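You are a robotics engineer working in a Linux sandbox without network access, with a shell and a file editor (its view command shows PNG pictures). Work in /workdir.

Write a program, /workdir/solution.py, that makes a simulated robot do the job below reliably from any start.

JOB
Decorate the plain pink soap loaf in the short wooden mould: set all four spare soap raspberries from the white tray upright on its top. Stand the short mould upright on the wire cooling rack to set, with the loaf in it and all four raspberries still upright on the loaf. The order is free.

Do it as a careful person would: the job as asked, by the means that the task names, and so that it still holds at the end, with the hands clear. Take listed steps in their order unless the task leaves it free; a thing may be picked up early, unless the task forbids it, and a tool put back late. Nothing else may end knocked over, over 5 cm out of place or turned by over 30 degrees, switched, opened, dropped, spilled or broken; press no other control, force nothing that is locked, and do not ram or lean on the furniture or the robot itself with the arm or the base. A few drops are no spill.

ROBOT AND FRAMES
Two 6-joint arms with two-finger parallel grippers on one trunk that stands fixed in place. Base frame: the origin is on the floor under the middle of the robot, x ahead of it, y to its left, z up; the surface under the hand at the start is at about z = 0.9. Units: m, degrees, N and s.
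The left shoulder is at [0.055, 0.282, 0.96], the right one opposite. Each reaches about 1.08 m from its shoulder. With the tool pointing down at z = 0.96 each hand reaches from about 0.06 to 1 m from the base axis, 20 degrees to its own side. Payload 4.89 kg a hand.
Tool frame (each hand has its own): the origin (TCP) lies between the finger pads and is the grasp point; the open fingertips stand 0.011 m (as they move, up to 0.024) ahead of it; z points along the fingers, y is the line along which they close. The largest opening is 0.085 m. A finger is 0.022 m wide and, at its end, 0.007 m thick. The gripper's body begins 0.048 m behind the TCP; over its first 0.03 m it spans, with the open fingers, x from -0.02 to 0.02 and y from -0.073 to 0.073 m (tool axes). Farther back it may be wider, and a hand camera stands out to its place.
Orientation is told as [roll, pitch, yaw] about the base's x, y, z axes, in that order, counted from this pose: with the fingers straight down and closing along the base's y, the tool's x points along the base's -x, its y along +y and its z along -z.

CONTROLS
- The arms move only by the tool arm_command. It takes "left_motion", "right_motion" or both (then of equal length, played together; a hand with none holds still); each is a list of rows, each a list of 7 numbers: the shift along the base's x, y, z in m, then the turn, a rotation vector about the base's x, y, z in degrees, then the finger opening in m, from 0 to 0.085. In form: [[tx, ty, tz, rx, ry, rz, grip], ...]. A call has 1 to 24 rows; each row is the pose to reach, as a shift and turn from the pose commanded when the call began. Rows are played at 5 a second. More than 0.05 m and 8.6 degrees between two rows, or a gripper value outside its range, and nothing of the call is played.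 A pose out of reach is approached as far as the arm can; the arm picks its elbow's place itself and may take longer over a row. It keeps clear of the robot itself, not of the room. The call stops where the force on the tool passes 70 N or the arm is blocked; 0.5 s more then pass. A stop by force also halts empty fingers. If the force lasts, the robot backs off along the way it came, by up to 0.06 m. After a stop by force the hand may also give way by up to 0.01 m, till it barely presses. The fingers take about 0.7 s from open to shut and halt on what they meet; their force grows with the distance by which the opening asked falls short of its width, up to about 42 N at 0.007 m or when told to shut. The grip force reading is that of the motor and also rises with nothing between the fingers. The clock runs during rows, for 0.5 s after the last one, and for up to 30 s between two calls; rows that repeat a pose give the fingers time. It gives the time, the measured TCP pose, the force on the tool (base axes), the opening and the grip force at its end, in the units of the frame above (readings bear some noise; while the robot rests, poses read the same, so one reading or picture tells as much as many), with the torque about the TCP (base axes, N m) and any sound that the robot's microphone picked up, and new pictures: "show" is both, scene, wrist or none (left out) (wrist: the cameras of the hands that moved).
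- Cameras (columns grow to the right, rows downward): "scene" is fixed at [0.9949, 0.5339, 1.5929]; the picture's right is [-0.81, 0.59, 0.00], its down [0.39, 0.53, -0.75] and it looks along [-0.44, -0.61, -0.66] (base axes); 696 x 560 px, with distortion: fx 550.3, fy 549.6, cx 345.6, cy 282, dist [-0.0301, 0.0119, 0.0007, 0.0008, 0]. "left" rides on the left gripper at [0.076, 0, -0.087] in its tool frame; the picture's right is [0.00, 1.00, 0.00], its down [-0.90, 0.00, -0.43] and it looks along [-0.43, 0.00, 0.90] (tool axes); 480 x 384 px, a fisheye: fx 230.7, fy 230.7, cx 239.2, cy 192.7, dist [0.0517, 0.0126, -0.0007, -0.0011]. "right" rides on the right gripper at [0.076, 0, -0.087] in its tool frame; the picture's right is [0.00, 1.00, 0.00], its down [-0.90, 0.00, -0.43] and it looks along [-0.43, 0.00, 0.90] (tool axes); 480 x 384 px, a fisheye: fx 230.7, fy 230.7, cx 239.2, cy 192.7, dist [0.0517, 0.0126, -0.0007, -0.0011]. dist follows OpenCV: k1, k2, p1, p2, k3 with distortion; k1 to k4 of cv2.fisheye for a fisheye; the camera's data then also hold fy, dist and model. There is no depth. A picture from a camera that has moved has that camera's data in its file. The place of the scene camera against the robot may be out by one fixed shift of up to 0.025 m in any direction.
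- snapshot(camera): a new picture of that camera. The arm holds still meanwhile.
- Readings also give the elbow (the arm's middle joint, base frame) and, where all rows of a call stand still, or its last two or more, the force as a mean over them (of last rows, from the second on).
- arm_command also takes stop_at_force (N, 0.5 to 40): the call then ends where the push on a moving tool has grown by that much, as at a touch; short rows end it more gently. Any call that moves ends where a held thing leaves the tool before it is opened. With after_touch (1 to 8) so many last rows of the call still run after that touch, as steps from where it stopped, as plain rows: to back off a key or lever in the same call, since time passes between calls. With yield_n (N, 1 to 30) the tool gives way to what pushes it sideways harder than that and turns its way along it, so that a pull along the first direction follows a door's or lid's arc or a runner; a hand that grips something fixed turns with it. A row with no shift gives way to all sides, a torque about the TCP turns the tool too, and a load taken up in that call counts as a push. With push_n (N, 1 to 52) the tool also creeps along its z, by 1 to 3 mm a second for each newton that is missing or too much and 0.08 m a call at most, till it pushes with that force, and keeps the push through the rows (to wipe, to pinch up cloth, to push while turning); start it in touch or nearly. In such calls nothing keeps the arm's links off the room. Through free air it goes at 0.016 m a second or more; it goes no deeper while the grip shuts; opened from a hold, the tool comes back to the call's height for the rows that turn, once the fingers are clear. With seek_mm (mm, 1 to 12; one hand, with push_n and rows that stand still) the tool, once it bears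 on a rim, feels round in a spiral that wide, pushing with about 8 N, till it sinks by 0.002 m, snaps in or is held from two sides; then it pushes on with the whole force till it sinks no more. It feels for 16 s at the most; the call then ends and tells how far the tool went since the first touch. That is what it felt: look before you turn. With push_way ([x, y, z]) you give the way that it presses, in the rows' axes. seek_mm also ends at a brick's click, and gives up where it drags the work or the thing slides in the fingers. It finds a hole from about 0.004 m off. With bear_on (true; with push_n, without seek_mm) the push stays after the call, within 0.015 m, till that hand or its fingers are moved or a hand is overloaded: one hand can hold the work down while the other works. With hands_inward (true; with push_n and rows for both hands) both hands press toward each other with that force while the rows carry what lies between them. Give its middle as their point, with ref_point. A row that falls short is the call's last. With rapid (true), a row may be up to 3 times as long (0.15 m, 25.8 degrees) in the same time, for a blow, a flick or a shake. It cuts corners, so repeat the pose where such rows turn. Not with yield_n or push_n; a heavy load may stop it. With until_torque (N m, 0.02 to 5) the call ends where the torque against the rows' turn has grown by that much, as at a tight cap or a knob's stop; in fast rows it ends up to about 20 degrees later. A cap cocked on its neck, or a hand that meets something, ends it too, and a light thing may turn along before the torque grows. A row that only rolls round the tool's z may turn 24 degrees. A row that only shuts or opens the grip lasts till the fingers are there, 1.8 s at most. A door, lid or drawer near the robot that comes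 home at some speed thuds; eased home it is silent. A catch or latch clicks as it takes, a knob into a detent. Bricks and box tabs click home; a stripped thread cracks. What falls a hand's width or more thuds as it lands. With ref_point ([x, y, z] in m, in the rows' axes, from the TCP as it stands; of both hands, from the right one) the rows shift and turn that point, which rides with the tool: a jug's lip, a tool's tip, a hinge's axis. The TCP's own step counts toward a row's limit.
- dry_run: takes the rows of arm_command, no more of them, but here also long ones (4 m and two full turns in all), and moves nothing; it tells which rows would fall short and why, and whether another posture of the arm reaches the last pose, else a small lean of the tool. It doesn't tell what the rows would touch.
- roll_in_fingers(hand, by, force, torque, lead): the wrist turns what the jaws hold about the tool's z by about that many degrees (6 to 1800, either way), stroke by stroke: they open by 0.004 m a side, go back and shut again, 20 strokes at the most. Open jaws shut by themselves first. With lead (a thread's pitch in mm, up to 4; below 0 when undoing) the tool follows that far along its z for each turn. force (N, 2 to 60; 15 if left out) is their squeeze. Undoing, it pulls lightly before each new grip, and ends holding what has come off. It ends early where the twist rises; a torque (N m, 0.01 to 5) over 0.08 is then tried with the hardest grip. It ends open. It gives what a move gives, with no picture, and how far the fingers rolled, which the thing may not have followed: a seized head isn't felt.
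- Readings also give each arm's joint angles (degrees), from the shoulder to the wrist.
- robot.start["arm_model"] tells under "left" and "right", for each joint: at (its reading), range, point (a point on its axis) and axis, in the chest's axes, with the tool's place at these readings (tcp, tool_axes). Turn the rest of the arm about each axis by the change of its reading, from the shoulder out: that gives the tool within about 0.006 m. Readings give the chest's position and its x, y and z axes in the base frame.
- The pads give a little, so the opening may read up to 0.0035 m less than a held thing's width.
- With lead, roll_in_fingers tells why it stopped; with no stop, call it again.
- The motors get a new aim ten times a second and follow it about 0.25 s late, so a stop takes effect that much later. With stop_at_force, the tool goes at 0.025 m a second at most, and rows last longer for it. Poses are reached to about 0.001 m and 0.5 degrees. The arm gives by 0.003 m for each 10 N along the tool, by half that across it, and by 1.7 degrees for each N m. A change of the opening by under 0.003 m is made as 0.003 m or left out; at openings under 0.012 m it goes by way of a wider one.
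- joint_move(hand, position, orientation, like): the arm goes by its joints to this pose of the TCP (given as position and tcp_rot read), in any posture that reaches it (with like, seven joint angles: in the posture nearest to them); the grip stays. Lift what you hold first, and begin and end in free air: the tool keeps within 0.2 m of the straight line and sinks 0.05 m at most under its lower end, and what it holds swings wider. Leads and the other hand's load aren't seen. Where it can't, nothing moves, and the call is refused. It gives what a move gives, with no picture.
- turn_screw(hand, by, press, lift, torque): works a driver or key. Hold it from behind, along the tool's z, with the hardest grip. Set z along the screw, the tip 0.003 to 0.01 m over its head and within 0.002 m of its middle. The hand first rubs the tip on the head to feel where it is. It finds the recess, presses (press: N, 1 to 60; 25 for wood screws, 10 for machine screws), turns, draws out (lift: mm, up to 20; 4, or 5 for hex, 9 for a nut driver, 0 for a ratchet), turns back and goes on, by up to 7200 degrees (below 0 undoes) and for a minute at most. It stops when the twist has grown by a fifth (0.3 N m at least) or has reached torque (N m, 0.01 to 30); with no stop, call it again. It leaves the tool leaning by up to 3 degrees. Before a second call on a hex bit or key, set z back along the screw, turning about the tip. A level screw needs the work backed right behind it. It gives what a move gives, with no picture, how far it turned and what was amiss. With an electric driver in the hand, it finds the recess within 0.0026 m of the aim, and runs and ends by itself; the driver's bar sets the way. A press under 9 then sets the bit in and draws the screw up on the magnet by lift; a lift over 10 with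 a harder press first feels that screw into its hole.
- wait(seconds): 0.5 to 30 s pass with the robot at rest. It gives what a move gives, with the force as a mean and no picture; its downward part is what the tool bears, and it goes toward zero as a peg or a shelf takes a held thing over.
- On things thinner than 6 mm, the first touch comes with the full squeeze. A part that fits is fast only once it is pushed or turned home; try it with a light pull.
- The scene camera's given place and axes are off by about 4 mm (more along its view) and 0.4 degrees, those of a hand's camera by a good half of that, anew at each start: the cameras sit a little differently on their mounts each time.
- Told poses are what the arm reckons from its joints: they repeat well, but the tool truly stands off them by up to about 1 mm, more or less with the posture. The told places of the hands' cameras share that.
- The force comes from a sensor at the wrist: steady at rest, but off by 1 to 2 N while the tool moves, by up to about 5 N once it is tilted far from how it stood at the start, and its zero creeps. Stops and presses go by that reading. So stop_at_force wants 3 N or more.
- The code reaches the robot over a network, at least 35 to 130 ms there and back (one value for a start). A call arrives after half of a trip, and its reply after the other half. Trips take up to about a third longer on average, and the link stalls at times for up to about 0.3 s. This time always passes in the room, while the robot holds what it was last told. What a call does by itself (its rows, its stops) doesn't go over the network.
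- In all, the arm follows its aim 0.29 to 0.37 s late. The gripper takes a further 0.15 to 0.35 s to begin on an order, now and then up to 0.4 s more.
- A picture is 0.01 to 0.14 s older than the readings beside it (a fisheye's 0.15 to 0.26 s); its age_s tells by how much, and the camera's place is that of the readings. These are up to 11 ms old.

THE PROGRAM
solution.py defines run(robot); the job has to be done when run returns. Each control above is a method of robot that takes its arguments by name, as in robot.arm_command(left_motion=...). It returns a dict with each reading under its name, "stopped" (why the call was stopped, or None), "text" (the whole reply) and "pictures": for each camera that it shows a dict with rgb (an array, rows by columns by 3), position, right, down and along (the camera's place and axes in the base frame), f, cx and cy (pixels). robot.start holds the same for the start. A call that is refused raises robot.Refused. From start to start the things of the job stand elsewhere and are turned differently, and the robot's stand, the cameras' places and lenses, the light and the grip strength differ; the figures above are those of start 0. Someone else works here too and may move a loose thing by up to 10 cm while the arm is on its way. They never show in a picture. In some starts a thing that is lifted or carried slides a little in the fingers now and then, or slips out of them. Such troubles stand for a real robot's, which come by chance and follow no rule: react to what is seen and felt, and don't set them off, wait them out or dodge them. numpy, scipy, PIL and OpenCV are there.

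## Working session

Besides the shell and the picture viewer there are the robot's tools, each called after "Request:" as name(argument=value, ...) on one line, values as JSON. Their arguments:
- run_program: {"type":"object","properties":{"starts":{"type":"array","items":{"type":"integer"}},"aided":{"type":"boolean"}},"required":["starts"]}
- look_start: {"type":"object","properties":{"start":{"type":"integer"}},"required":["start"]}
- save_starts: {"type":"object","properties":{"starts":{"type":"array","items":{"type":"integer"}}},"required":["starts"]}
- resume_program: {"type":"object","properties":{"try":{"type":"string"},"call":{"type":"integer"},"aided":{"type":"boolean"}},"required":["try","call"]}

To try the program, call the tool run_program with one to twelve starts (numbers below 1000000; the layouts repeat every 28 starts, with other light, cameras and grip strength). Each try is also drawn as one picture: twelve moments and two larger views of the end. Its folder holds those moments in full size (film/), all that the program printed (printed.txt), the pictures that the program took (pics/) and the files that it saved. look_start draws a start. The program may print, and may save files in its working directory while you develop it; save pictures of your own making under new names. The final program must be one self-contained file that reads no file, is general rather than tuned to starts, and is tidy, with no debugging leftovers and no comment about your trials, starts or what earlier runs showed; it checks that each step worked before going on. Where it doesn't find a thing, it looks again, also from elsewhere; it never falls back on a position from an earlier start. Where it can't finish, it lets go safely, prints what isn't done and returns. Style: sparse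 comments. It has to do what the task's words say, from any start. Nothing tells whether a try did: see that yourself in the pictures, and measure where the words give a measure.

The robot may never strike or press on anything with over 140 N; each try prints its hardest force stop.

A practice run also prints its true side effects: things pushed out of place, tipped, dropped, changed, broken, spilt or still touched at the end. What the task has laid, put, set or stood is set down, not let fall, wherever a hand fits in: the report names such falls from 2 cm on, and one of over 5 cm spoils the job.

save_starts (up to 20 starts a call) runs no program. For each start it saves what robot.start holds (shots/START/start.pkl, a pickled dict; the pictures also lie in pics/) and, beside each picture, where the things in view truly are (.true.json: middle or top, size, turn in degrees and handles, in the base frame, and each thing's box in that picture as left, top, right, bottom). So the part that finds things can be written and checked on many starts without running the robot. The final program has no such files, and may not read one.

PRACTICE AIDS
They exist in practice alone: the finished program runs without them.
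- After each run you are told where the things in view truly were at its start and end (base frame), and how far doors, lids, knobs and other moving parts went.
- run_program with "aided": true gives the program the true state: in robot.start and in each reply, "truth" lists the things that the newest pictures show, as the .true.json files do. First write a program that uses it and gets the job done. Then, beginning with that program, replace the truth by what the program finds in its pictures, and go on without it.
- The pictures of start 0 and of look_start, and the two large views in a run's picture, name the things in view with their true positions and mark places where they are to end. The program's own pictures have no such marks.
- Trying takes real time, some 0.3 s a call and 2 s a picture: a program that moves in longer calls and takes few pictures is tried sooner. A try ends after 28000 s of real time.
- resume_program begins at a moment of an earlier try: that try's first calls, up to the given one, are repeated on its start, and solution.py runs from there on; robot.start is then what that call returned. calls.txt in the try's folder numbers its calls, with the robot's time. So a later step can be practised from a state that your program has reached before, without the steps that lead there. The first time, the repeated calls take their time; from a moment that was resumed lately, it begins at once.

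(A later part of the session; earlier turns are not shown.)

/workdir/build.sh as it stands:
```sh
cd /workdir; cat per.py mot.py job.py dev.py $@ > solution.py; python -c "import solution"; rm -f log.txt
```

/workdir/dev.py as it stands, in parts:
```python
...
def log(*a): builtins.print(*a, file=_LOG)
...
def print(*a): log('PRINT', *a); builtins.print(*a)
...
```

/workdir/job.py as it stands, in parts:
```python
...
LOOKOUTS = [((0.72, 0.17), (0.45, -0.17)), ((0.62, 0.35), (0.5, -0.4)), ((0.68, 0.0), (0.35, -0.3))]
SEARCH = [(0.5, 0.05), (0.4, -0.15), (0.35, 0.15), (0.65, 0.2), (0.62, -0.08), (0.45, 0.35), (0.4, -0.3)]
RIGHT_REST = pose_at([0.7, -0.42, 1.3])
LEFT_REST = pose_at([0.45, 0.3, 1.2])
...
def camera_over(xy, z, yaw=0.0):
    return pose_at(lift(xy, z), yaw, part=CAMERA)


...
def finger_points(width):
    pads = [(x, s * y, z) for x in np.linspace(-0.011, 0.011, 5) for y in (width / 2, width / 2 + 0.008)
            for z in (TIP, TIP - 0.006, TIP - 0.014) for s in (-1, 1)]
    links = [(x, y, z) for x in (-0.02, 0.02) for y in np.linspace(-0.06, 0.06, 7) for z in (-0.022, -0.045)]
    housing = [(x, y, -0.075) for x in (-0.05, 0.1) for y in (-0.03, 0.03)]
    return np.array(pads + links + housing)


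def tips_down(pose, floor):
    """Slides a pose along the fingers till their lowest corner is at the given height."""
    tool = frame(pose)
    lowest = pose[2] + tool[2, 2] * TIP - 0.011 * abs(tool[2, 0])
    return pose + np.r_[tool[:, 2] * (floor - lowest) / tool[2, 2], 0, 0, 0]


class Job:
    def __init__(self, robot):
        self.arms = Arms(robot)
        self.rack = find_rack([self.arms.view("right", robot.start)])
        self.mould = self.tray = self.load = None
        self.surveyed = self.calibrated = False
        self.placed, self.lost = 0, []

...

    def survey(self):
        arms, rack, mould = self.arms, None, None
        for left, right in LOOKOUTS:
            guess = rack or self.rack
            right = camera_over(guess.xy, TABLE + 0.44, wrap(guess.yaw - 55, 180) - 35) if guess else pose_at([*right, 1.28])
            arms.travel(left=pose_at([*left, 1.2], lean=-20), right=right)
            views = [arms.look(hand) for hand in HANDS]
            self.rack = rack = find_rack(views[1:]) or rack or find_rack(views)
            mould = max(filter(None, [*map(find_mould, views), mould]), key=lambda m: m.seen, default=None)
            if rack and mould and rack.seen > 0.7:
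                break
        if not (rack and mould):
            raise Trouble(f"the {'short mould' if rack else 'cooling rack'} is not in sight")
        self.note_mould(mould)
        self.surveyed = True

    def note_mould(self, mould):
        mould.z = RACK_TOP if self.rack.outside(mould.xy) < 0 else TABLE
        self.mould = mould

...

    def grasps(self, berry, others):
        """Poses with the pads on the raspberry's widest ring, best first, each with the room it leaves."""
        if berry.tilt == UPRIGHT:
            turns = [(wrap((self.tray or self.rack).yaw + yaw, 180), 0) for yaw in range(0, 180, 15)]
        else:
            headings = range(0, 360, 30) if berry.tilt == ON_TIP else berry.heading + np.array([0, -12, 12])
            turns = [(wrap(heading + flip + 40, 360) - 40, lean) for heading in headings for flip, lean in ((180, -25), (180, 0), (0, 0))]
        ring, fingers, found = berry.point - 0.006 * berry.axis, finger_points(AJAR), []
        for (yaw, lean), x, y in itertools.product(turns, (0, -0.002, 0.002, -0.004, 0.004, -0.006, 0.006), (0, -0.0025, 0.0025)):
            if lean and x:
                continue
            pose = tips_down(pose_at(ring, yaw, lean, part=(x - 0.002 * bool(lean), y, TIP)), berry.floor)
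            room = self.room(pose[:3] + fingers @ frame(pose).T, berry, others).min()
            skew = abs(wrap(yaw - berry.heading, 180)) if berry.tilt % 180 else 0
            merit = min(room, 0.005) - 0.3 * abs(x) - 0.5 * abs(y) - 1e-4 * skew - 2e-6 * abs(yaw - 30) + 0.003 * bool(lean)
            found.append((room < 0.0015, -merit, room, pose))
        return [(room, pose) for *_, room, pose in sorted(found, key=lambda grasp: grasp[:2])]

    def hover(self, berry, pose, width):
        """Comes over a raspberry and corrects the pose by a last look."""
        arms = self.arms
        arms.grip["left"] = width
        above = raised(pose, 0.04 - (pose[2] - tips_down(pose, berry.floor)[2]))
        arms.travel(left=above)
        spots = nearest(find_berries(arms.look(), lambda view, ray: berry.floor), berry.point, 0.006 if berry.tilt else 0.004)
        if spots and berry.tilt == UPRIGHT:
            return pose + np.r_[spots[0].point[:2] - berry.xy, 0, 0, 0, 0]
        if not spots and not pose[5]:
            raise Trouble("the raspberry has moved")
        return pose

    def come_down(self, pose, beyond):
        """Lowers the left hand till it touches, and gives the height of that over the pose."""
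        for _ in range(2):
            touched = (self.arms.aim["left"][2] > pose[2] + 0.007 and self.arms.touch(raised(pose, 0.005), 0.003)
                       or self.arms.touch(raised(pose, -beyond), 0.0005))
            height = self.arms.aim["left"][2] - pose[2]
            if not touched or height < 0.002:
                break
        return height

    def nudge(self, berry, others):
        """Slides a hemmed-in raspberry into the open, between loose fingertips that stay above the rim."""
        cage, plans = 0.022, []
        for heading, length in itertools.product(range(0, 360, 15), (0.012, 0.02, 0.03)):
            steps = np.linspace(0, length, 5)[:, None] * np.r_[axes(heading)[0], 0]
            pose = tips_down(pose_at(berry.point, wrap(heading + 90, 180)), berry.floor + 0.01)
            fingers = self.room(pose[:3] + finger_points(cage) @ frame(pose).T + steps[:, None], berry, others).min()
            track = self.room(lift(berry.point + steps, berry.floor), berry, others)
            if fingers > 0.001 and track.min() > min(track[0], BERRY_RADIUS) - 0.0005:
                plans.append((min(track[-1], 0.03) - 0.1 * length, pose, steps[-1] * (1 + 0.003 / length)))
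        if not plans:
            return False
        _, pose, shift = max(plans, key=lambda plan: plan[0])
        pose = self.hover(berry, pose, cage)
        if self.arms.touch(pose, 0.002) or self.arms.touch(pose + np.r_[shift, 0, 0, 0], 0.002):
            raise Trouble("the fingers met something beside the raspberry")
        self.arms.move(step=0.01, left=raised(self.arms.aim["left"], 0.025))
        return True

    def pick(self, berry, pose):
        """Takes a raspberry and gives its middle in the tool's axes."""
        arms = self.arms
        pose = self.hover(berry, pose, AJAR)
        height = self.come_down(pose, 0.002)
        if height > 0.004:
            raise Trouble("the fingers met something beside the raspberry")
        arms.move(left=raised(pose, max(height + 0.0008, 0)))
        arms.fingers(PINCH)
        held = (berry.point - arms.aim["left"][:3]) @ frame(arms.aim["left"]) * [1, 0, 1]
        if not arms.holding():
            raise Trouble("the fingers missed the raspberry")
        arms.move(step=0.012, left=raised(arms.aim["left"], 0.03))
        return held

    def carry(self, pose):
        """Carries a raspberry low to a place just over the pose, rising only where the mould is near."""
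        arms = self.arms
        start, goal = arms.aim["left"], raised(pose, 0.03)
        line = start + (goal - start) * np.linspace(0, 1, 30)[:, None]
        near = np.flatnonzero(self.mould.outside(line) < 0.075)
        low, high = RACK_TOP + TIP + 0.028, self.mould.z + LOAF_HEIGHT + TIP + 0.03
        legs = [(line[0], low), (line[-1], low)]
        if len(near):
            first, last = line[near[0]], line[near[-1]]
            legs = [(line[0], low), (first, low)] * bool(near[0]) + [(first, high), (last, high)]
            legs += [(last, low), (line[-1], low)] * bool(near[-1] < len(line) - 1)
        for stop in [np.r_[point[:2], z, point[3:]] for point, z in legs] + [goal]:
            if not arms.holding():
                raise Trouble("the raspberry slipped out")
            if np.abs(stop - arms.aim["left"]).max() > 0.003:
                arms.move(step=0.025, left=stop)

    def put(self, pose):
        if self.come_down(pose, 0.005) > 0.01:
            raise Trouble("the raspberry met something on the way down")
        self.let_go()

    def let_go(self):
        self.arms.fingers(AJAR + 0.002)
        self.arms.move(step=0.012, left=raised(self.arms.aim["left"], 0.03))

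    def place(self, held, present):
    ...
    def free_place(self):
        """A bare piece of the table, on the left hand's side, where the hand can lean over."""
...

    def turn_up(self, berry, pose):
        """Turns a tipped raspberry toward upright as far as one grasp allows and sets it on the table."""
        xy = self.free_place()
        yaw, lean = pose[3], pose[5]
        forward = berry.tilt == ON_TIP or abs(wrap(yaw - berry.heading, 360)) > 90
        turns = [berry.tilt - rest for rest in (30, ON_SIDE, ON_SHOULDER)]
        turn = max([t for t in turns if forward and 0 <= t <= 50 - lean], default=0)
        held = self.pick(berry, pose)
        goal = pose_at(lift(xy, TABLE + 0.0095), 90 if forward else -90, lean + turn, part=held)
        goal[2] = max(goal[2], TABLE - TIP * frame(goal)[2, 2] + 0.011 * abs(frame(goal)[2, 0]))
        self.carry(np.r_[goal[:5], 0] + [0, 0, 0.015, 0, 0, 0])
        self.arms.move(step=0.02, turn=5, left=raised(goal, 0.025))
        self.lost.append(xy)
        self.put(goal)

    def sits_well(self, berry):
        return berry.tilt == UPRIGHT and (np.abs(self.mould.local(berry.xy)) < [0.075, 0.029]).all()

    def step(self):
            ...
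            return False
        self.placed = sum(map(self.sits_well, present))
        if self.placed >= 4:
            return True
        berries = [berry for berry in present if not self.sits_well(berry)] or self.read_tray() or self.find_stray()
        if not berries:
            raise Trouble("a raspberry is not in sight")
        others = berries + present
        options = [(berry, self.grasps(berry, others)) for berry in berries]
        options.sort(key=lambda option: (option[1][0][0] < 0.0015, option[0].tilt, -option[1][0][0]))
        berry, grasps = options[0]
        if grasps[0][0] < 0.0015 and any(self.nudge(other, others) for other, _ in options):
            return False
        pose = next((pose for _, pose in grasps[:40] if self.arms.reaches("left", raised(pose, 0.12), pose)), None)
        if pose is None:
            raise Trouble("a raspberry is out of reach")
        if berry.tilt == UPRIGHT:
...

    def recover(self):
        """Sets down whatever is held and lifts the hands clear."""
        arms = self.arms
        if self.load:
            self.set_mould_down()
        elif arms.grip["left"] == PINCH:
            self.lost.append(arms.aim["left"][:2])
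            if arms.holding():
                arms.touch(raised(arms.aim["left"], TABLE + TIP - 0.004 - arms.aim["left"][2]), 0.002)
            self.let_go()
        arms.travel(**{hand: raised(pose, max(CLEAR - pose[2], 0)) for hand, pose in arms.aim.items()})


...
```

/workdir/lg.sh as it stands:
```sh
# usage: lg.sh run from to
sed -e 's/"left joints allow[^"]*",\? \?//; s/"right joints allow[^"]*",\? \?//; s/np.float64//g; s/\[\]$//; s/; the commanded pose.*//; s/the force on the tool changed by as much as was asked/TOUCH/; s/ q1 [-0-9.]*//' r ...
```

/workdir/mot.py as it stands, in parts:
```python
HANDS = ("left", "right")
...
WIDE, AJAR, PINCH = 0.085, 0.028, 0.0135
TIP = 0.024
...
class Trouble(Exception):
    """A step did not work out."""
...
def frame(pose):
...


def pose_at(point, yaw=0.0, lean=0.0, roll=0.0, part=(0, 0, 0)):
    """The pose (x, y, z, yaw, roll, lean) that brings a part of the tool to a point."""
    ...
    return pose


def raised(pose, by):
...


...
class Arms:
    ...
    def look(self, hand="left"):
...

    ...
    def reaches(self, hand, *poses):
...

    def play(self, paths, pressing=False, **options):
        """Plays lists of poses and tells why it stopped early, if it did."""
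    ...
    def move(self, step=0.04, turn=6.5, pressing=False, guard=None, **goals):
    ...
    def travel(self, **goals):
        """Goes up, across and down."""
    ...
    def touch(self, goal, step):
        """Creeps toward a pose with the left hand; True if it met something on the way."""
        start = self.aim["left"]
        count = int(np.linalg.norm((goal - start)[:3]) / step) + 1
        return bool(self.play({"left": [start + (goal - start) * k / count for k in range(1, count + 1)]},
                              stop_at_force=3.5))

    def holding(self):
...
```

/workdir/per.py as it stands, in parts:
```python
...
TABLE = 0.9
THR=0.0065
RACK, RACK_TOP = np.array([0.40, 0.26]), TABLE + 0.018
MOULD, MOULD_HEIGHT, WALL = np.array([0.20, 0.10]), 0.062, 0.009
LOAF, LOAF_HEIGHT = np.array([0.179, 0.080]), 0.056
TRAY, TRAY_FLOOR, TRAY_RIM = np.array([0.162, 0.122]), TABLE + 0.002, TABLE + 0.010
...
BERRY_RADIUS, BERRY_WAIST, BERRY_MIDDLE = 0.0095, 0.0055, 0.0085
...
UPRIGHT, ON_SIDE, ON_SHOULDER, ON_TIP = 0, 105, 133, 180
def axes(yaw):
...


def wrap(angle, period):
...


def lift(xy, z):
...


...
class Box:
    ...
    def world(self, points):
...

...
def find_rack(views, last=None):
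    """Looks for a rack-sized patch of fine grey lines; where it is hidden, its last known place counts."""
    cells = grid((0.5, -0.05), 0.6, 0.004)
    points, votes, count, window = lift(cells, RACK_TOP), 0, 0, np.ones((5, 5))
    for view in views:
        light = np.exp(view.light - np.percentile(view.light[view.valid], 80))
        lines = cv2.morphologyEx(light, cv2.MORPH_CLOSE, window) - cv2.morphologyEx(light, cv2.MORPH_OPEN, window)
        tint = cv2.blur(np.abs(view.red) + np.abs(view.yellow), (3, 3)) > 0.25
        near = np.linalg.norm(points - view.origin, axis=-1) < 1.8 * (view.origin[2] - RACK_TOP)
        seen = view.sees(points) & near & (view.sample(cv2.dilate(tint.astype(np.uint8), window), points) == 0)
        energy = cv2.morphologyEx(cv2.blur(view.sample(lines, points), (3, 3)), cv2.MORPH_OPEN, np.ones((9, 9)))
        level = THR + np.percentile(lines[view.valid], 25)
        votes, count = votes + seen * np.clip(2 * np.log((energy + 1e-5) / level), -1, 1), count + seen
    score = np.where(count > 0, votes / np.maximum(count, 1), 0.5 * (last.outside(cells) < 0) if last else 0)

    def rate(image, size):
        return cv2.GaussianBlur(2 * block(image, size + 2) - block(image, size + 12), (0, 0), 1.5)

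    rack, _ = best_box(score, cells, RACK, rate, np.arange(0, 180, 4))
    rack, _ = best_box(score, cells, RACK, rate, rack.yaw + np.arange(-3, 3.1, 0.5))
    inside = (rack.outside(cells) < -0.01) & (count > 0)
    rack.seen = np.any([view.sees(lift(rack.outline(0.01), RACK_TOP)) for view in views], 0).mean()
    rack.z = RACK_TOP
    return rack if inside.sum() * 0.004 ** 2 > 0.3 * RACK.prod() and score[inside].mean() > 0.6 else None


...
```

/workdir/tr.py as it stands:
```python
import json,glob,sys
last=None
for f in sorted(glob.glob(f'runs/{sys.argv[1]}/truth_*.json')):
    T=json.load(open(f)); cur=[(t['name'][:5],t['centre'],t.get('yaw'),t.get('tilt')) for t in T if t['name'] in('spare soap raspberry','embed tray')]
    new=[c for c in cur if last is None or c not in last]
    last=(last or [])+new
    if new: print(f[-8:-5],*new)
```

```bash
cd /workdir && grep -c nudge runs/01*/log.txt; python - <<'E'
s=open('per.py').read()
s=s.replace("THR=0.0065\n","").replace("level = THR +","level = 0.007 +")
open('per.py','w').write(s)
s=open('job.py').read()
s=s.replace("RIGHT_REST = pose_at([0.7, -0.42, 1.3])","RIGHT_REST = pose_at([0.47, -0.41, 1.35])")
old=s[s.index("    def survey(self):"):s.index("    def note_mould(self, mould):")]
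s=s.replace(old,'''    def survey(self):
        arms, rack, mould = self.arms, None, None
        for left, right in LOOKOUTS:
            if self.rack:
                yaw = wrap(self.rack.yaw - 55, 180) - 35
                right = np.maximum(camera_over(self.rack.xy, 0, yaw)[:2], [0.38, -0.32])
            arms.travel(left=pose_at([*left, 1.2], lean=-20), right=pose_at([*right, 1.255], yaw if self.rack else 0))
            views = [arms.look(hand) for hand in HANDS]
            self.rack = rack = find_rack(views[1:], self.rack if self.mould else None) or rack or find_rack(views)
            mould = max(filter(None, [*map(find_mould, views), mould]), key=lambda m: m.seen, default=None)
            if rack and mould and rack.seen > 0.7:
                self.note_mould(mould)
                self.surveyed = True
                return
        raise Trouble(f"the {'cooling rack' if mould else 'short mould'} is not in sight")

''')
old=s[s.index("    def grasps(self, berry, others):"):s.index("    def hover(self, berry, pose, width):")]
s=s.replace(old,'''    def grasps(self, berry, others, anyhow):
        """Poses with the pads on the raspberry and room for the fingers, each with its merit."""
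        square = (self.tray if berry.floor < RACK_TOP and self.tray else self.mould).yaw + np.arange(0, 360, 15)
        if anyhow:
            turns = itertools.product(square, (0, 14))
        elif berry.tilt == UPRIGHT:
            turns = [(wrap(yaw, 180), 0) for yaw in square[:12]]
        else:
            turns = [(yaw, -25) for yaw in (square if berry.tilt == ON_TIP else berry.heading + np.array([168, 180, 192]))]
        ring, fingers = berry.point - 0.006 * berry.axis, np.vstack([finger_points(AJAR), finger_points(0.02)])
        for yaw, lean in turns:
            if any(np.linalg.norm(pose[:2] - berry.xy) < 0.02 and abs(wrap(pose[3] - yaw, 180)) < 8 for pose in self.failed):
                continue
            skew = abs(wrap(yaw - berry.heading, 180)) if berry.tilt % 180 else 0
            shifts = [-0.002] if lean < 0 else np.arange(-0.006, 0.0061, 0.002)
            for x, y in itertools.product(shifts, (0, -0.0025, 0.0025)):
                pose = tips_down(pose_at(ring, wrap(yaw + 40, 360) - 40, lean, part=(x, y, TIP)), berry.floor)
                room = self.room(pose[:3] + fingers @ frame(pose).T, berry, others).min()
                if room > 0.0012:
                    cost = 0.3 * abs(x) + 0.5 * abs(y) + 5e-5 * skew + 2e-6 * abs(pose[3] - 30) + 1e-4 * abs(lean)
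                    yield min(room, 0.005) - cost, pose

    def choose(self, berries, others):
        """A raspberry and a grasp for it: one that advances the job if there is one, else any."""
        for anyhow in (False, True):
            options = [(berry.tilt, -merit, berry, pose) for berry in berries for merit, pose in self.grasps(berry, others, anyhow)]
            tried = set()
            for *_, berry, pose in sorted(options, key=lambda option: option[:2]):
                if (berry, *pose[3:]) not in tried and self.arms.reaches("left", raised(pose, 0.12), pose):
                    return berry, pose
                tried.add((berry, *pose[3:]))
        return None, None

''')
old=s[s.index("    def nudge(self, berry, others):"):s.index("    def carry(self, pose):")]
s=s.replace(old,'''    def nudge(self, berry, others):
        """Slides a hemmed-in raspberry into the open, between loose fingertips that stay above the rim."""
        cage, plans = 0.022, []
        for heading, length, x in itertools.product(range(0, 360, 15), (0.012, 0.02, 0.03, 0.06, 0.1), (0, -0.006, 0.006)):
            steps = np.linspace(0, length, 8)[:, None] * np.r_[axes(heading)[0], 0]
            pose = pose_at(lift(berry.xy, max(berry.floor + 0.01, TRAY_RIM + 0.002)), wrap(heading + 90, 180), part=(x, 0, TIP))
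            fingers = self.room(pose[:3] + finger_points(cage) @ frame(pose).T + steps[:, None], berry, others).min()
            track = self.room(lift(berry.point + steps, berry.floor), berry, others)
            if fingers > 0.001 and track.min() > min(track[0], BERRY_RADIUS) - 0.0005:
                plans.append((min(track[-1], 0.025) - 0.1 * length - 0.5 * abs(x), pose, steps[-1] * (1 + 0.003 / length)))
        if not plans:
            return False
        _, pose, shift = max(plans, key=lambda plan: plan[0])
        pose = self.hover(berry, pose, cage)
        if self.arms.touch(pose, 0.002) or self.arms.touch(pose + np.r_[shift, 0, 0, 0], 0.002):
            raise Trouble("the fingers met something beside the raspberry")
        self.let_go()
        self.lost.append(berry.xy + shift[:2])
        return True

    def pick(self, berry, pose):
        """Takes a raspberry and gives its middle in the tool's axes."""
        arms = self.arms
        pose = self.hover(berry, pose, AJAR)
        self.failed.append(pose)
        height = self.come_down(pose, 0.002)
        if height > 0.004:
            raise Trouble("the fingers met something beside the raspberry")
        arms.move(left=raised(pose, max(height + 0.0015, 0)))
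        arms.fingers(PINCH)
        held = (berry.point - arms.aim["left"][:3]) @ frame(arms.aim["left"]) * [1, 0, 1]
        if not arms.holding():
            raise Trouble("the fingers missed the raspberry")
        arms.move(step=0.012, left=raised(arms.aim["left"], 0.03))
        self.failed.pop()
        return held

''')
old=s[s.index("    def turn_up(self, berry, pose):"):s.index("    def sits_well(self, berry):")]
s=s.replace(old,'''    def set_aside(self, berry, pose):
        """Sets a raspberry on the bare table, turned toward upright as far as this grasp allows."""
        xy = self.free_place()
        lean, askew = pose[5], wrap(pose[3] - berry.heading - 180, 360) if berry.tilt % 180 else 0
        turns = [berry.tilt - rest for rest in (30, ON_SIDE, ON_SHOULDER) if abs(askew) < 15]
        turn = max([t for t in turns if 0 <= t <= 50 - lean], default=0)
        held = self.pick(berry, pose)
        goal = pose_at(lift(xy, TABLE + 0.0095), np.clip(wrap(90 + askew, 360), -150, 150), lean + turn, part=held)
        goal[2] = max(goal[2], TABLE - TIP * frame(goal)[2, 2] + 0.011 * abs(frame(goal)[2, 0]))
        self.carry(np.r_[goal[:5], 0] + [0, 0, 0.015, 0, 0, 0])
        self.arms.move(step=0.02, turn=5, left=raised(goal, 0.025))
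        self.lost.append(xy)
        self.put(goal)

''')
old=s[s.index("        options = [(berry, self.grasps(berry, others)) for berry in berries]"):s.index("    def recover(self):")]
s=s.replace(old,'''        berry, pose = self.choose(berries, others)
        if not berry:
            self.failed = []
            if not any(self.nudge(berry, others) for berry in berries):
                raise Trouble("there is no room to grasp a raspberry")
        elif berry.tilt == UPRIGHT and not pose[5]:
            self.place(self.pick(berry, pose), [other for other in present if other is not berry])
        else:
            self.set_aside(berry, pose)
        return False

''')
s=s.replace("self.placed, self.lost = 0, []","self.placed, self.lost, self.failed = 0, [], []")
open('job.py','w').write(s)
E
sh build.sh
```

```text
runs/010_start0/log.txt:0
runs/010_start21/log.txt:4
runs/011_start0/log.txt:0
runs/011_start16/log.txt:0
runs/011_start19/log.txt:4
runs/011_start2/log.txt:0
runs/011_start27/log.txt:0
runs/011_start3/log.txt:4
```

```bash
cd /workdir && python - <<'E'
s=open('job.py').read()
s=s.replace('''        self.let_go()
        self.lost.append(berry.xy + shift[:2])
''','''        self.arms.move(step=0.01, left=raised(self.arms.aim["left"], 0.025))
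        self.lost.append(berry.xy + shift[:2])
''')
old=s[s.index("            if self.rack:\n                yaw = wrap"):s.index("            views = [arms.look(hand) for hand in HANDS]")]
s=s.replace(old,'''            right = pose_at([*right, 1.255])
            if self.rack:
                right = camera_over(self.rack.xy, TABLE + 0.44, wrap(self.rack.yaw - 55, 180) - 35)
                right[:2] = np.maximum(right[:2], [0.38, -0.32])
            arms.travel(left=pose_at([*left, 1.2], lean=-20), right=right)
''')
open('job.py','w').write(s)
E
sh build.sh
```

```text
(no output)
```

Request:
run_program(starts=[0,27,1,5,7,15], aided=true)

```text
start 0: the program ran to its end; ended at 430 s after 217 calls; force stops 0; side effects: none; picture: runs/012_start0/film.png
truly, at the start (base frame, m): spare soap raspberry middle [0.617, 0.139, 0.91], turned 44.0 degrees; top of the plain soap loaf top [0.905, 0.18, 0.956], turned 4.0 degrees; spare soap raspberry middle [0.673, 0.178, 0.91], turned -120.0 degrees; spare soap raspberry middle [0.733, 0.17, 0.91], turned 156.0 degrees; spare soap raspberry middle [0.699, 0.091, 0.91], turned -77.0 degrees; short soap mould middle [0.905, 0.18, 0.931], turned 4.0 degrees; drying rack top [0.353, -0.288, 0.918], turned -97.0 degrees; cooling rack middle [0.353, -0.288, 0.909], turned -97.0 degrees; embed tray middle [0.685, 0.14, 0.905], turned -90.0 degrees; soap raspberry middle [0.718, -0.287, 0.984], turned -51.0 degrees; lifting ribbon middle [0.69, -0.226, 0.924], its own corners [[0.717, -0.271, 0.979], [0.75, -0.244, 0.979], [0.626, -0.171, 0.9], [0.608, -0.21, 0.9]], 74% lying open; soap raspberry middle [0.759, -0.249, 0.984], turned -51.0 degrees; soap raspberry middle [0.749, -0.297, 0.985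], turned -51.0 degrees; soap raspberry middle [0.769, -0.276, 0.983], turned -51.0 degrees; leaf nozzle middle [0.669, -0.333, 0.91], turned 67.0 degrees; soap raspberry middle [0.756, -0.334, 0.984], turned -51.0 degrees
truly, at the end (base frame, m): spare soap raspberry middle [0.345, -0.188, 0.983], turned 23.0 degrees; top of the plain soap loaf top [0.365, -0.189, 0.974], turned 0.0 degrees; spare soap raspberry middle [0.422, -0.188, 0.983], turned -21.0 degrees; spare soap raspberry middle [0.308, -0.189, 0.983], turned 113.0 degrees; spare soap raspberry middle [0.383, -0.188, 0.983], turned -158.0 degrees; short soap mould middle [0.365, -0.189, 0.949], turned 0.0 degrees; drying rack top [0.353, -0.288, 0.918], turned -97.0 degrees; embed tray middle [0.695, 0.136, 0.905], turned -90.0 degrees
truly, parts that move: alcohol spray trigger turns from 0 (shut) to 20 (open) degrees: -0 at the start, -0 to -0 on the way, -0 at the end; top left unit drawer slides from 0 (shut) to 475 (open) mm: 0 at the start, 0 to 0 on the way, 0 at the end
Trouble: the raspberry has moved
Trouble: a move stopped: stopped in row 5 (left hand): the held thing left the tool; the commanded pose is now the measured one
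Trouble: a move stopped: stopped in row 16 (left hand): the held thing left the tool; the commanded pose is now the measured one
Done: the mould stands on the rack with four raspberries upright on the loaf.

start 27: the program ran to its end; ended at 303 s after 149 calls; force stops 0; side effects: none; picture: runs/012_start27/film.png
truly, at the start (base frame, m): spare soap raspberry middle [0.626, 0.106, 0.91], turned 76.0 degrees; top of the plain soap loaf top [0.85, 0.19, 0.956], turned 4.0 degrees; spare soap raspberry middle [0.664, 0.151, 0.91], turned -9.0 degrees; spare soap raspberry middle [0.685, 0.114, 0.91], turned 25.0 degrees; spare soap raspberry middle [0.671, 0.199, 0.91], turned 130.0 degrees; short soap mould middle [0.85, 0.19, 0.931], turned 4.0 degrees; drying rack top [0.382, -0.121, 0.918], turned 0.0 degrees; cooling rack middle [0.382, -0.121, 0.909], turned 0.0 degrees; embed tray middle [0.63, 0.15, 0.905], turned -90.0 degrees
truly, at the end (base frame, m): spare soap raspberry middle [0.476, -0.083, 0.983], turned 159.0 degrees; top of the plain soap loaf top [0.422, -0.082, 0.974], turned 0.0 degrees; spare soap raspberry middle [0.365, -0.082, 0.983], turned -39.0 degrees; spare soap raspberry middle [0.403, -0.082, 0.983], turned -52.0 degrees; spare soap raspberry middle [0.44, -0.083, 0.983], turned 38.0 degrees; short soap mould middle [0.422, -0.082, 0.949], turned 0.0 degrees; drying rack top [0.382, -0.121, 0.918], turned 0.0 degrees; embed tray middle [0.627, 0.15, 0.905], turned -90.0 degrees; soap raspberry middle [0.718, -0.337, 0.984], turned -51.0 degrees
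truly, parts that move: alcohol spray trigger turns from 0 (shut) to 20 (open) degrees: -0 at the start, -0 to -0 on the way, -0 at the end; top left unit drawer slides from 0 (shut) to 475 (open) mm: 0 at the start, 0 to 0 on the way, 0 at the end
Done: the mould stands on the rack with four raspberries upright on the loaf.

start 1: the program ran to its end; ended at 299 s after 157 calls; force stops 0; side effects: none; picture: runs/012_start1/film.png
truly, at the start (base frame, m): spare soap raspberry middle [0.576, 0.156, 0.91], turned -59.0 degrees; top of the plain soap loaf top [0.85, 0.182, 0.956], turned 4.0 degrees; spare soap raspberry middle [0.636, 0.1, 0.91], turned 24.0 degrees; spare soap raspberry middle [0.677, 0.182, 0.91], turned -66.0 degrees; spare soap raspberry middle [0.683, 0.094, 0.91], turned -104.0 degrees; short soap mould middle [0.85, 0.182, 0.931], turned 4.0 degrees; drying rack top [0.439, -0.075, 0.918], turned 178.0 degrees; cooling rack middle [0.439, -0.075, 0.909], turned 178.0 degrees; embed tray middle [0.63, 0.142, 0.905], turned -90.0 degrees; plain soap loaf middle [0.85, 0.182, 0.933], turned 4.0 degrees; top left unit drawer middle [0.467, 0.05, 0.779], slid to 0.0 (shut 0.0, open 0.475)
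truly, at the end (base frame, m): spare soap raspberry middle [0.378, -0.077, 0.983], turned -90.0 degrees; top of the plain soap loaf top [0.435, -0.076, 0.974], turned 0.0 degrees; spare soap raspberry middle [0.417, -0.077, 0.983], turned -67.0 degrees; spare soap raspberry middle [0.492, -0.077, 0.983], turned -143.0 degrees; spare soap raspberry middle [0.454, -0.077, 0.983], turned 145.0 degrees; short soap mould middle [0.435, -0.076, 0.949], turned 0.0 degrees; embed tray middle [0.633, 0.141, 0.905], turned -90.0 degrees; soap raspberry middle [0.718, -0.337, 0.984], turned -51.0 degrees
truly, parts that move: top left unit drawer slides from 0 (shut) to 475 (open) mm: 0 at the start, 0 to 0 on the way, 0 at the end; alcohol spray trigger turns from 0 (shut) to 20 (open) degrees: -0 at the start, -0 to -0 on the way, -0 at the end
Trouble: the raspberry has moved
Done: the mould stands on the rack with four raspberries upright on the loaf.

start 5: the program ran to its end; ended at 352 s after 166 calls; force stops 0; side effects: none; picture: runs/012_start5/film.png
truly, at the start (base frame, m): spare soap raspberry middle [0.747, 0.177, 0.91], turned 67.0 degrees; top of the plain soap loaf top [0.9, 0.213, 0.956], turned 4.0 degrees; spare soap raspberry middle [0.635, 0.155, 0.91], turned -45.0 degrees; spare soap raspberry middle [0.708, 0.193, 0.91], turned 44.0 degrees; spare soap raspberry middle [0.692, 0.141, 0.91], turned 30.0 degrees; short soap mould middle [0.9, 0.213, 0.931], turned 4.0 degrees; drying rack top [0.451, -0.159, 0.918], turned -180.0 degrees; cooling rack middle [0.451, -0.159, 0.909], turned -180.0 degrees; embed tray middle [0.68, 0.173, 0.905], turned -90.0 degrees; lifting ribbon middle [0.74, -0.276, 0.924], its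 own corners [[0.767, -0.321, 0.979], [0.8, -0.294, 0.979], [0.676, -0.221, 0.9], [0.658, -0.26, 0.9]], 74% lying open; soap raspberry middle [0.768, -0.337, 0.984], turned -51.0 degrees
truly, at the end (base frame, m): spare soap raspberry middle [0.469, -0.122, 0.983], turned 37.0 degrees; top of the plain soap loaf top [0.45, -0.122, 0.974], turned 0.0 degrees; spare soap raspberry middle [0.396, -0.122, 0.983], turned -67.0 degrees; spare soap raspberry middle [0.508, -0.122, 0.983], turned 22.0 degrees; spare soap raspberry middle [0.43, -0.122, 0.983], turned 24.0 degrees; short soap mould middle [0.45, -0.122, 0.949], turned 0.0 degrees; drying rack top [0.451, -0.159, 0.918], turned -180.0 degrees; embed tray middle [0.68, 0.173, 0.905], turned -90.0 degrees
truly, parts that move: alcohol spray trigger turns from 0 (shut) to 20 (open) degrees: -0 at the start, -0 to -0 on the way, -0 at the end; top left unit drawer slides from 0 (shut) to 475 (open) mm: 0 at the start, 0 to 0 on the way, 0 at the end
Trouble: the raspberry has moved
Done: the mould stands on the rack with four raspberries upright on the loaf.

start 7: the program ran to its end; ended at 392 s after 204 calls; force stops 0; side effects: none; picture: runs/012_start7/film.png
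truly, at the start (base frame, m): spare soap raspberry middle [0.648, 0.124, 0.91], turned 131.0 degrees; top of the plain soap loaf top [0.799, 0.13, 0.956], turned 4.0 degrees; spare soap raspberry middle [0.529, 0.046, 0.91], turned -136.0 degrees; spare soap raspberry middle [0.521, 0.112, 0.91], turned 113.0 degrees; spare soap raspberry middle [0.582, 0.042, 0.91], turned 99.0 degrees; short soap mould middle [0.799, 0.13, 0.931], turned 4.0 degrees; drying rack top [0.375, -0.255, 0.918], turned 91.0 degrees; embed tray middle [0.579, 0.09, 0.905], turned -90.0 degrees; cooling rack middle [0.375, -0.255, 0.909], turned 91.0 degrees; plain soap loaf middle [0.799, 0.13, 0.933], turned 4.0 degrees; soap raspberry middle [0.718, -0.337, 0.984], turned -51.0 degrees; lifting ribbon middle [0.69, -0.276, 0.924], its own corners [[0.717, -0.32, 0.979], [0.75, -0.293, 0.979], [0.626, -0.221, 0.9], [0.608, -0.259, 0.9]], 74% lying open; soap raspberry middle [0.759, -0.299, 0.984], turned -51.0 degrees; soap raspberry middle [0.749, -0.347, 0.985], turned -51.0 degrees; soap raspberry middle [0.769, -0.326, 0.983], turned -51.0 degrees
truly, at the end (base frame, m): spare soap raspberry middle [0.39, -0.148, 0.983], turned 138.0 degrees; top of the plain soap loaf top [0.372, -0.148, 0.974], turned 0.0 degrees; spare soap raspberry middle [0.428, -0.148, 0.983], turned 156.0 degrees; spare soap raspberry middle [0.316, -0.149, 0.983], turned 112.0 degrees; spare soap raspberry middle [0.351, -0.148, 0.983], turned -170.0 degrees; short soap mould middle [0.372, -0.148, 0.949], turned 0.0 degrees; drying rack top [0.375, -0.255, 0.918], turned 91.0 degrees; embed tray middle [0.579, 0.091, 0.905], turned -90.0 degrees; soap raspberry middle [0.718, -0.337, 0.984],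 turned -51.0 degrees
truly, parts that move: alcohol spray trigger turns from 0 (shut) to 20 (open) degrees: -0 at the start, -0 to -0 on the way, -0 at the end; top left unit drawer slides from 0 (shut) to 475 (open) mm: 0 at the start, 0 to 0 on the way, 0 at the end; second left unit drawer slides from 0 (shut) to 475 (open) mm: 0 at the start, 0 to 0 on the way, 0 at the end
Trouble: a move stopped: stopped in row 8 (left hand): the held thing left the tool; the commanded pose is now the measured one
Trouble: a move stopped: stopped in row 8 (left hand): the held thing left the tool; the commanded pose is now the measured one
Done: the mould stands on the rack with four raspberries upright on the loaf.

start 15: the program ran to its end; ended at 343 s after 172 calls; force stops 0; side effects: none; picture: runs/012_start15/film.png
truly, at the start (base frame, m): spare soap raspberry middle [0.513, 0.116, 0.91], turned 88.0 degrees; top of the plain soap loaf top [0.792, 0.13, 0.956], turned 4.0 degrees; spare soap raspberry middle [0.53, 0.064, 0.91], turned -50.0 degrees; spare soap raspberry middle [0.585, 0.137, 0.91], turned -99.0 degrees; spare soap raspberry middle [0.616, 0.07, 0.91], turned 104.0 degrees; short soap mould middle [0.792, 0.13, 0.931], turned 4.0 degrees; drying rack top [0.359, -0.231, 0.918], turned -92.0 degrees; lifting ribbon middle [0.69, -0.276, 0.924], its own corners [[0.717, -0.32, 0.979], [0.75, -0.293, 0.979], [0.626, -0.221, 0.9], [0.608, -0.259, 0.9]], 74% lying open; cooling rack middle [0.359, -0.231, 0.909], turned -92.0 degrees; soap raspberry middle [0.718, -0.337, 0.984], turned -51.0 degrees; soap raspberry middle [0.759, -0.299, 0.984], turned -51.0 degrees; embed tray middle [0.572, 0.09, 0.905], turned -90.0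 degrees; soap raspberry middle [0.769, -0.326, 0.983], turned -51.0 degrees; soap raspberry middle [0.749, -0.347, 0.985], turned -51.0 degrees; soap raspberry middle [0.797, -0.341, 0.986], turned -51.0 degrees; soap raspberry middle [0.776, -0.365, 0.983], turned -51.0 degrees
truly, at the end (base frame, m): spare soap raspberry middle [0.346, -0.131, 0.983], turned 88.0 degrees; top of the plain soap loaf top [0.365, -0.13, 0.974], turned 0.0 degrees; spare soap raspberry middle [0.309, -0.129, 0.983], turned -67.0 degrees; spare soap raspberry middle [0.385, -0.131, 0.983], turned -106.0 degrees; spare soap raspberry middle [0.421, -0.13, 0.983], turned 70.0 degrees; short soap mould middle [0.365, -0.13, 0.949], turned 0.0 degrees; drying rack top [0.359, -0.231, 0.918], turned -92.0 degrees; embed tray middle [0.574, 0.085, 0.905], turned -90.0 degrees; soap raspberry middle [0.718, -0.337, 0.984], turned -51.0 degrees
truly, parts that move: alcohol spray trigger turns from 0 (shut) to 20 (open) degrees: -0 at the start, -0 to -0 on the way, -0 at the end; top left unit drawer slides from 0 (shut) to 475 (open) mm: 0 at the start, 0 to 0 on the way, 0 at the end; second left unit drawer slides from 0 (shut) to 475 (open) mm: 0 at the start, 0 to 0 on the way, 0 at the end
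Trouble: a move stopped: stopped in row 9 (left hand): the held thing left the tool; the commanded pose is now the measured one
Done: the mould stands on the rack with four raspberries upright on the loaf.
```

```bash
cd /workdir && cat > rep.py <<'E'
import sys,glob,re,json,os
for d in sorted(glob.glob(f'runs/{sys.argv[1]}_*')):
    L=open(d+'/log.txt').read().split('\n')
    lean=sorted(set(re.findall(r"the \w+ [\w ]+ (?:leant|struck|hit|touched)[^']*",'\n'.join(L))))
    other=set()
    for l in L:
        m=re.search(r'q1 [-0-9.]+ (\[.*)$',l)
        if m:
            for x in eval(m.group(1)):
                if 'changed by as much' not in x: other.add(re.sub(r'row \d+','row N',x)[:90])
    q=[float(re.search(r'q1 (\S+)',l).group(1)) for l in L if re.search(r' r \[.*q1',l)]
    odd=[l.strip()[:70] for l in L if l.strip().startswith('fit') and l.split(']')[1].split()[0]!='0']
    print(d[5:],'minq1',min(q),'nudge',sum('nudge' in l for l in L)//4,'aside',sum('free_place' in l and 'snap' in l for l in L),lean,other)
    for o in odd: print('    ',o)
    for i,l in enumerate(L):
        if 'PRINT Trouble' in l:
            j=i-1
            while not re.match(r'\d+ t=',L[j]): j-=1
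            print('   !',l[15:60],'|',L[j][:75])
E
python rep.py 012; python tr.py 012_start0;python tr.py 012_start7; python tr.py 012_start15
```

```text
012_start0 minq1 -37.1 nudge 0 aside 0 [] {'stopped in row N (left hand): the held thing left the tool; the commanded pose is now the '}
   ! the raspberry has moved | 106 t=220.4 move<travel<hover l [0.6269, 0.1405, 0.966] [0.0, 0.0, -0.2] F 
   ! a move stopped: stopped in row 5 (left hand): | 146 t=301.6 move<pick<step l [0.7048, 0.0943, 0.9551] [-0.1, 0.0, 89.6] F [
   ! a move stopped: stopped in row 16 (left hand) | 168 t=340.4 move<carry<place l [0.5254, -0.0661, 0.9702] [-0.2, -0.1, 31.7]
012_start1 minq1 -17.9 nudge 0 aside 0 [] set()
   ! the raspberry has moved | 47 t=89.5 move<travel<hover l [0.5752, 0.1539, 0.9669] [0.0, 0.0, 14.8] F [
012_start15 minq1 -24.3 nudge 0 aside 0 [] {'stopped in row N (left hand): the held thing left the tool; the commanded pose is now the '}
   ! a move stopped: stopped in row 9 (left hand): | 127 t=252.4 move<carry<place l [0.504, 0.023, 0.97] [0.2, 0.1, -52.7] F [0.
012_start27 minq1 -17.9 nudge 0 aside 0 [] set()
012_start5 minq1 -17.9 nudge 0 aside 0 [] set()
   ! the raspberry has moved | 129 t=273.7 move<travel<hover l [0.7451, 0.1765, 0.9659] [-0.2, 0.3, -0.2] 
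012_start7 minq1 -26.7 nudge 0 aside 0 [] {'stopped in row N (left hand): the held thing left the tool; the commanded pose is now the '}
   ! a move stopped: stopped in row 8 (left hand): | 129 t=250.2 move<carry<place l [0.5495, 0.0255, 0.9705] [0.2, -0.1, -0.1] F
   ! a move stopped: stopped in row 8 (left hand): | 154 t=297.0 move<carry<place l [0.5108, -0.0228, 0.9697] [0.2, 0.1, 17.9] F
002 ('spare', [0.617, 0.139, 0.91], 44.0, 0) ('spare', [0.673, 0.178, 0.91], -120.0, 0) ('spare', [0.733, 0.17, 0.91], 156.0, 0) ('spare', [0.699, 0.091, 0.91], -77.0, 0) ('embed', [0.685, 0.14, 0.905], -90.0, 0)
069 ('spare', [0.308, -0.189, 1.012], 112.0, 0)
076 ('spare', [0.308, -0.189, 0.983], 113.0, 0)
094 ('spare', [0.622, 0.139, 0.91], 44.0, 0) ('spare', [0.423, -0.188, 1.013], -20.0, 1) ('spare', [0.704, 0.091, 0.91], -77.0, 0)
101 ('spare', [0.422, -0.188, 0.983], -21.0, 0) ('embed', [0.69, 0.14, 0.905], -90.0, 0)
107 ('spare', [0.678, 0.168, 0.91], 45.0, 0)
128 ('spare', [0.345, -0.188, 1.012], 22.0, 1) ('spare', [0.706, 0.087, 0.91], -77.0, 0)
135 ('spare', [0.345, -0.188, 0.983], 23.0, 0) ('embed', [0.692, 0.137, 0.905], -90.0, 0)
151 ('spare', [0.711, 0.094, 0.91], -84.0, 0) ('embed', [0.694, 0.136, 0.905], -90.0, 0)
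173 ('spare', [0.53, -0.049, 0.908], -120.0, 0) ('embed', [0.695, 0.136, 0.905], -90.0, 0)
202 ('spare', [0.384, -0.187, 1.013], -158.0, 5)
209 ('spare', [0.383, -0.188, 0.983], -158.0, 0)
002 ('spare', [0.648, 0.124, 0.91], 131.0, 0) ('spare', [0.529, 0.046, 0.91], -136.0, 0) ('spare', [0.521, 0.112, 0.91], 113.0, 0) ('spare', [0.582, 0.042, 0.91], 99.0, 0) ('embed', [0.579, 0.09, 0.905], -90.0, 0)
058 ('spare', [0.529, 0.047, 0.91], -136.0, 0) ('spare', [0.317, -0.149, 1.012], 113.0, 1) ('spare', [0.581, 0.042, 0.91], 98.0, 0)
065 ('spare', [0.316, -0.149, 0.983], 112.0, 0)
084 ('spare', [0.428, -0.148, 1.013], 155.0, 1)
091 ('spare', [0.428, -0.148, 0.983], 156.0, 0)
109 ('spare', [0.352, -0.147, 1.012], -171.0, 0)
116 ('spare', [0.351, -0.148, 0.983], -170.0, 0)
134 ('spare', [0.59, 0.061, 0.91], 62.0, 0)
159 ('spare', [0.526, 0.01, 0.908], 48.0, 0) ('embed', [0.579, 0.091, 0.905], -90.0, 0)
189 ('spare', [0.39, -0.148, 1.013], 138.0, 0)
196 ('spare', [0.39, -0.148, 0.983], 138.0, 0)
002 ('spare', [0.513, 0.116, 0.91], 88.0, 0) ('spare', [0.53, 0.064, 0.91], -50.0, 0) ('spare', [0.585, 0.137, 0.91], -99.0, 0) ('spare', [0.616, 0.07, 0.91], 104.0, 0) ('embed', [0.572, 0.09, 0.905], -90.0, 0)
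058 ('spare', [0.516, 0.111, 0.91], 88.0, 0) ('spare', [0.31, -0.128, 1.013], -67.0, 1) ('spare', [0.587, 0.133, 0.91], -99.0, 0) ('spare', [0.619, 0.066, 0.91], 105.0, 0) ('embed', [0.574, 0.086, 0.905], -90.0, 0)
065 ('spare', [0.309, -0.129, 0.983], -67.0, 0)
082 ('spare', [0.421, -0.13, 1.013], 69.0, 1)
089 ('spare', [0.421, -0.13, 0.983], 70.0, 0)
106 ('spare', [0.347, -0.13, 1.013], 89.0, 1)
113 ('spare', [0.346, -0.13, 0.983], 88.0, 0)
133 ('spare', [0.518, 0.065, 0.91], -89.0, 0)
157 ('spare', [0.385, -0.131, 1.012], -105.0, 1) ('embed', [0.574, 0.085, 0.905], -90.0, 0)
164 ('spare', [0.346, -0.131, 0.983], 88.0, 0) ('spare', [0.385, -0.131, 0.983], -106.0, 0)
```

```bash
cd /workdir && for r in 012_start0 012_start15 012_start5; do sh lg.sh $r 1 999 150 | grep "pick" | grep -v "hover" | awk '{print $1,$3,$7,$12,$13,$14,$16,$17,$18}' | head -20; echo; done
```

```text
59 touch<come_down<pick 0.9309] [-0.3, 0.4, 0.3] 0.0281  
60 touch<come_down<pick 0.9253] [-0.1, 0.4, 3.1] 0.0281  
61 move<pick<step 0.9254] [0.1, 0.3, 0.9] 0.0281  
62 fingers<pick<step 0.9263] [-0.1, 0.2, 0.0] 0.0172  
63 move<pick<step 0.9555] [-0.4, -0.1, -0.7] 0.0172  
84 touch<come_down<pick 0.9308] [0.0, 0.5, 0.2] 0.0272  
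85 touch<come_down<pick 0.9255] [-0.8, 0.3, 3.2] 0.0272  
86 move<pick<step 0.9254] [-0.9, -0.4, 0.9] 0.0272  
87 fingers<pick<step 0.9259] [-0.4, 0.0, 0.4] 0.0176  
88 move<pick<step 0.9552] [-0.3, 0.2, -0.4] 0.0176  
118 touch<come_down<pick 0.9307] [-0.6, 0.1, 0.5] 0.0272  
119 touch<come_down<pick 0.9255] [0.0, 0.2, 2.8] 0.0272  
120 move<pick<step 0.9258] [0.1, -0.1, 0.9] 0.0272  
121 fingers<pick<step 0.9261] [-0.1, 0.5, 2.7] 0.0172  
122 move<pick<step 0.9552] [0.1, 0.4, -0.6] 0.0172  
142 touch<come_down<pick 0.9306] [-0.1, 0.1, 0.2] 0.0272  
143 touch<come_down<pick 0.9256] [-0.5, 0.1, 2.8] 0.0272  
144 move<pick<step 0.9257] [-0.4, -0.1, 0.2] 0.0272  
145 fingers<pick<step 0.926] [-0.5, 0.4, 2.7] 0.0176  
146 move<pick<step 0.9551] [-0.3, -0.1, -0.7] 0.0128 ['stopped in

48 touch<come_down<pick 0.9313] [0.1, 0.3, 0.5] 0.0281  
49 touch<come_down<pick 0.9253] [0.3, 0.0, 3.4] 0.0281  
50 move<pick<step 0.9254] [0.3, 0.4, 1.4] 0.0281  
51 fingers<pick<step 0.926] [0.3, -0.1, 0.8] 0.0181  
52 move<pick<step 0.9559] [0.3, 0.1, -0.5] 0.0181  
72 touch<come_down<pick 0.931] [-0.1, 0.3, 0.5] 0.0274  
73 touch<come_down<pick 0.9255] [-0.1, 0.3, 1.3] 0.0274 ["stopped in
74 move<pick<step 0.9265] [0.0, 0.1, 0.4] 0.0274  
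75 fingers<pick<step 0.9265] [-0.1, 0.1, 0.3] 0.0178  
76 move<pick<step 0.9565] [0.0, 0.6, -0.2] 0.0178  
96 touch<come_down<pick 0.9309] [0.2, 0.3, 0.8] 0.0274  
97 touch<come_down<pick 0.9255] [-0.3, 0.5, 0.9] 0.0274 ["stopped in
98 move<pick<step 0.9264] [0.1, 0.4, 0.2] 0.0274  
99 fingers<pick<step 0.9265] [-0.2, 0.3, 0.4] 0.0189  
100 move<pick<step 0.9567] [-0.3, 0.3, -0.2] 0.0189  
121 touch<come_down<pick 0.9312] [-0.2, 0.1, 0.5] 0.0274  
122 touch<come_down<pick 0.9254] [-0.3, 0.7, 3.2] 0.0274  
123 move<pick<step 0.9255] [-0.3, 0.2, 0.8] 0.0274  
124 fingers<pick<step 0.926] [0.0, 0.4, 0.4] 0.0185  
125 move<pick<step 0.9553] [-0.3, 0.0, -0.4] 0.0185  

59 touch<come_down<pick 0.9313] [-0.3, 0.0, -0.1] 0.0284  
60 touch<come_down<pick 0.9255] [-0.2, 0.2, 0.9] 0.0284 ["stopped in
61 move<pick<step 0.9265] [-0.2, -0.1, 0.1] 0.0284  
62 fingers<pick<step 0.9265] [-0.3, 0.0, 0.1] 0.0173  
63 move<pick<step 0.9571] [0.1, 0.0, -0.5] 0.0173  
83 touch<come_down<pick 0.9312] [-0.3, 0.0, 0.2] 0.0272  
84 touch<come_down<pick 0.9258] [-0.2, 0.0, 0.8] 0.0272 ["stopped in
85 move<pick<step 0.9266] [-0.1, 0.0, -0.3] 0.0272  
86 fingers<pick<step 0.9266] [-0.1, -0.1, -0.3] 0.0173  
87 move<pick<step 0.957] [-0.1, 0.4, -0.7] 0.0173  
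107 touch<come_down<pick 0.9303] [-0.3, 0.3, -0.2] 0.0272  
108 touch<come_down<pick 0.9255] [-0.2, 0.6, 2.5] 0.0272  
109 move<pick<step 0.9255] [-0.6, 0.7, 0.5] 0.0272  
110 fingers<pick<step 0.9261] [-0.3, 0.4, -0.1] 0.0176  
111 move<pick<step 0.9556] [-0.4, 0.2, -0.5] 0.0176  
141 touch<come_down<pick 0.9309] [0.2, 0.1, 0.2] 0.0272  
142 touch<come_down<pick 0.9255] [-0.1, 0.1, 0.8] 0.0272 ["stopped in
143 move<pick<step 0.9271] [-0.3, -0.1, -0.4] 0.0272  
144 fingers<pick<step 0.927] [-0.4, -0.1, -0.3] 0.0184  
145 move<pick<step 0.957] [-0.5, 0.2, -0.7] 0.0184  
```

```bash
cd /workdir && python - <<'E'
s=open('mot.py').read()
s=s.replace('''        return bool(self.play({"left": [start + (goal - start) * k / count for k in range(1, count + 1)]},
                              stop_at_force=3.5))''','''        path = [start + (goal - start) * k / count for k in range(1, count + 1)]
        return bool(self.play({"left": path}, pressing=True, stop_at_force=3.5))''')
open('mot.py','w').write(s)
s=open('job.py').read()
s=s.replace('''            height = self.arms.aim["left"][2] - pose[2]
''','''            height = self.arms.pose("left")[2] - pose[2]
''')
s=s.replace("height = self.come_down(pose, 0.002)","height = self.come_down(pose, 0.0025)")
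open('job.py','w').write(s)
E
cat > drop.py <<'E'

_place = Job.place
_drops = [0]
_rng = np.random.default_rng()
def place(self, held, present):
    k = _drops[0]; _drops[0] += 1
    if k >= 4: return _place(self, held, present)
    m, t = self.mould, self.tray
    s = _rng.choice([-1, 1])
    if k == 0:   # beside the mould's wall on the rack
        side = -1 if m.xy[1] > self.rack.xy[1] + 0.04 else 1
        xy, z, yaw = m.world([_rng.uniform(-0.06, 0.06), side * 0.072]), RACK_TOP, m.yaw + 90 * side
        if side < 0: xy, z, yaw = m.world([0.122, _rng.uniform(-0.03, 0.03)]), RACK_TOP, m.yaw
    elif k == 1:  # on the loaf near the rim
        xy, z, yaw = m.world([_rng.uniform(-0.06, 0.06), -0.022]), m.z + LOAF_HEIGHT, m.yaw + 90
    elif k == 2:  # tray corner
        c = np.array([s * 0.062, -0.042]); xy, z, yaw = t.world(c), TRAY_FLOOR, t.yaw + 90 + 45 * s
        if np.cos(np.radians(t.yaw)) < 0: yaw = wrap(yaw, 360)
    else:         # outside the tray's wall
        xy, z, yaw = t.xy + [_rng.uniform(-0.07, 0.07), 0.061 + 0.018], TABLE, 90
    lean = _rng.uniform(45, 60)
    goal = pose_at(lift(xy, z + 0.022), yaw, lean, part=held)
    log('DROP', k, xy, yaw, lean)
    self.arms.travel(left=raised(goal, 0.05))
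    self.arms.move(step=0.02, left=goal)
    self.arms.fingers(0.03)
    raise Trouble("dropped on purpose")
Job.place = place
E
sh build.sh drop.py
```

```text
(no output)
```

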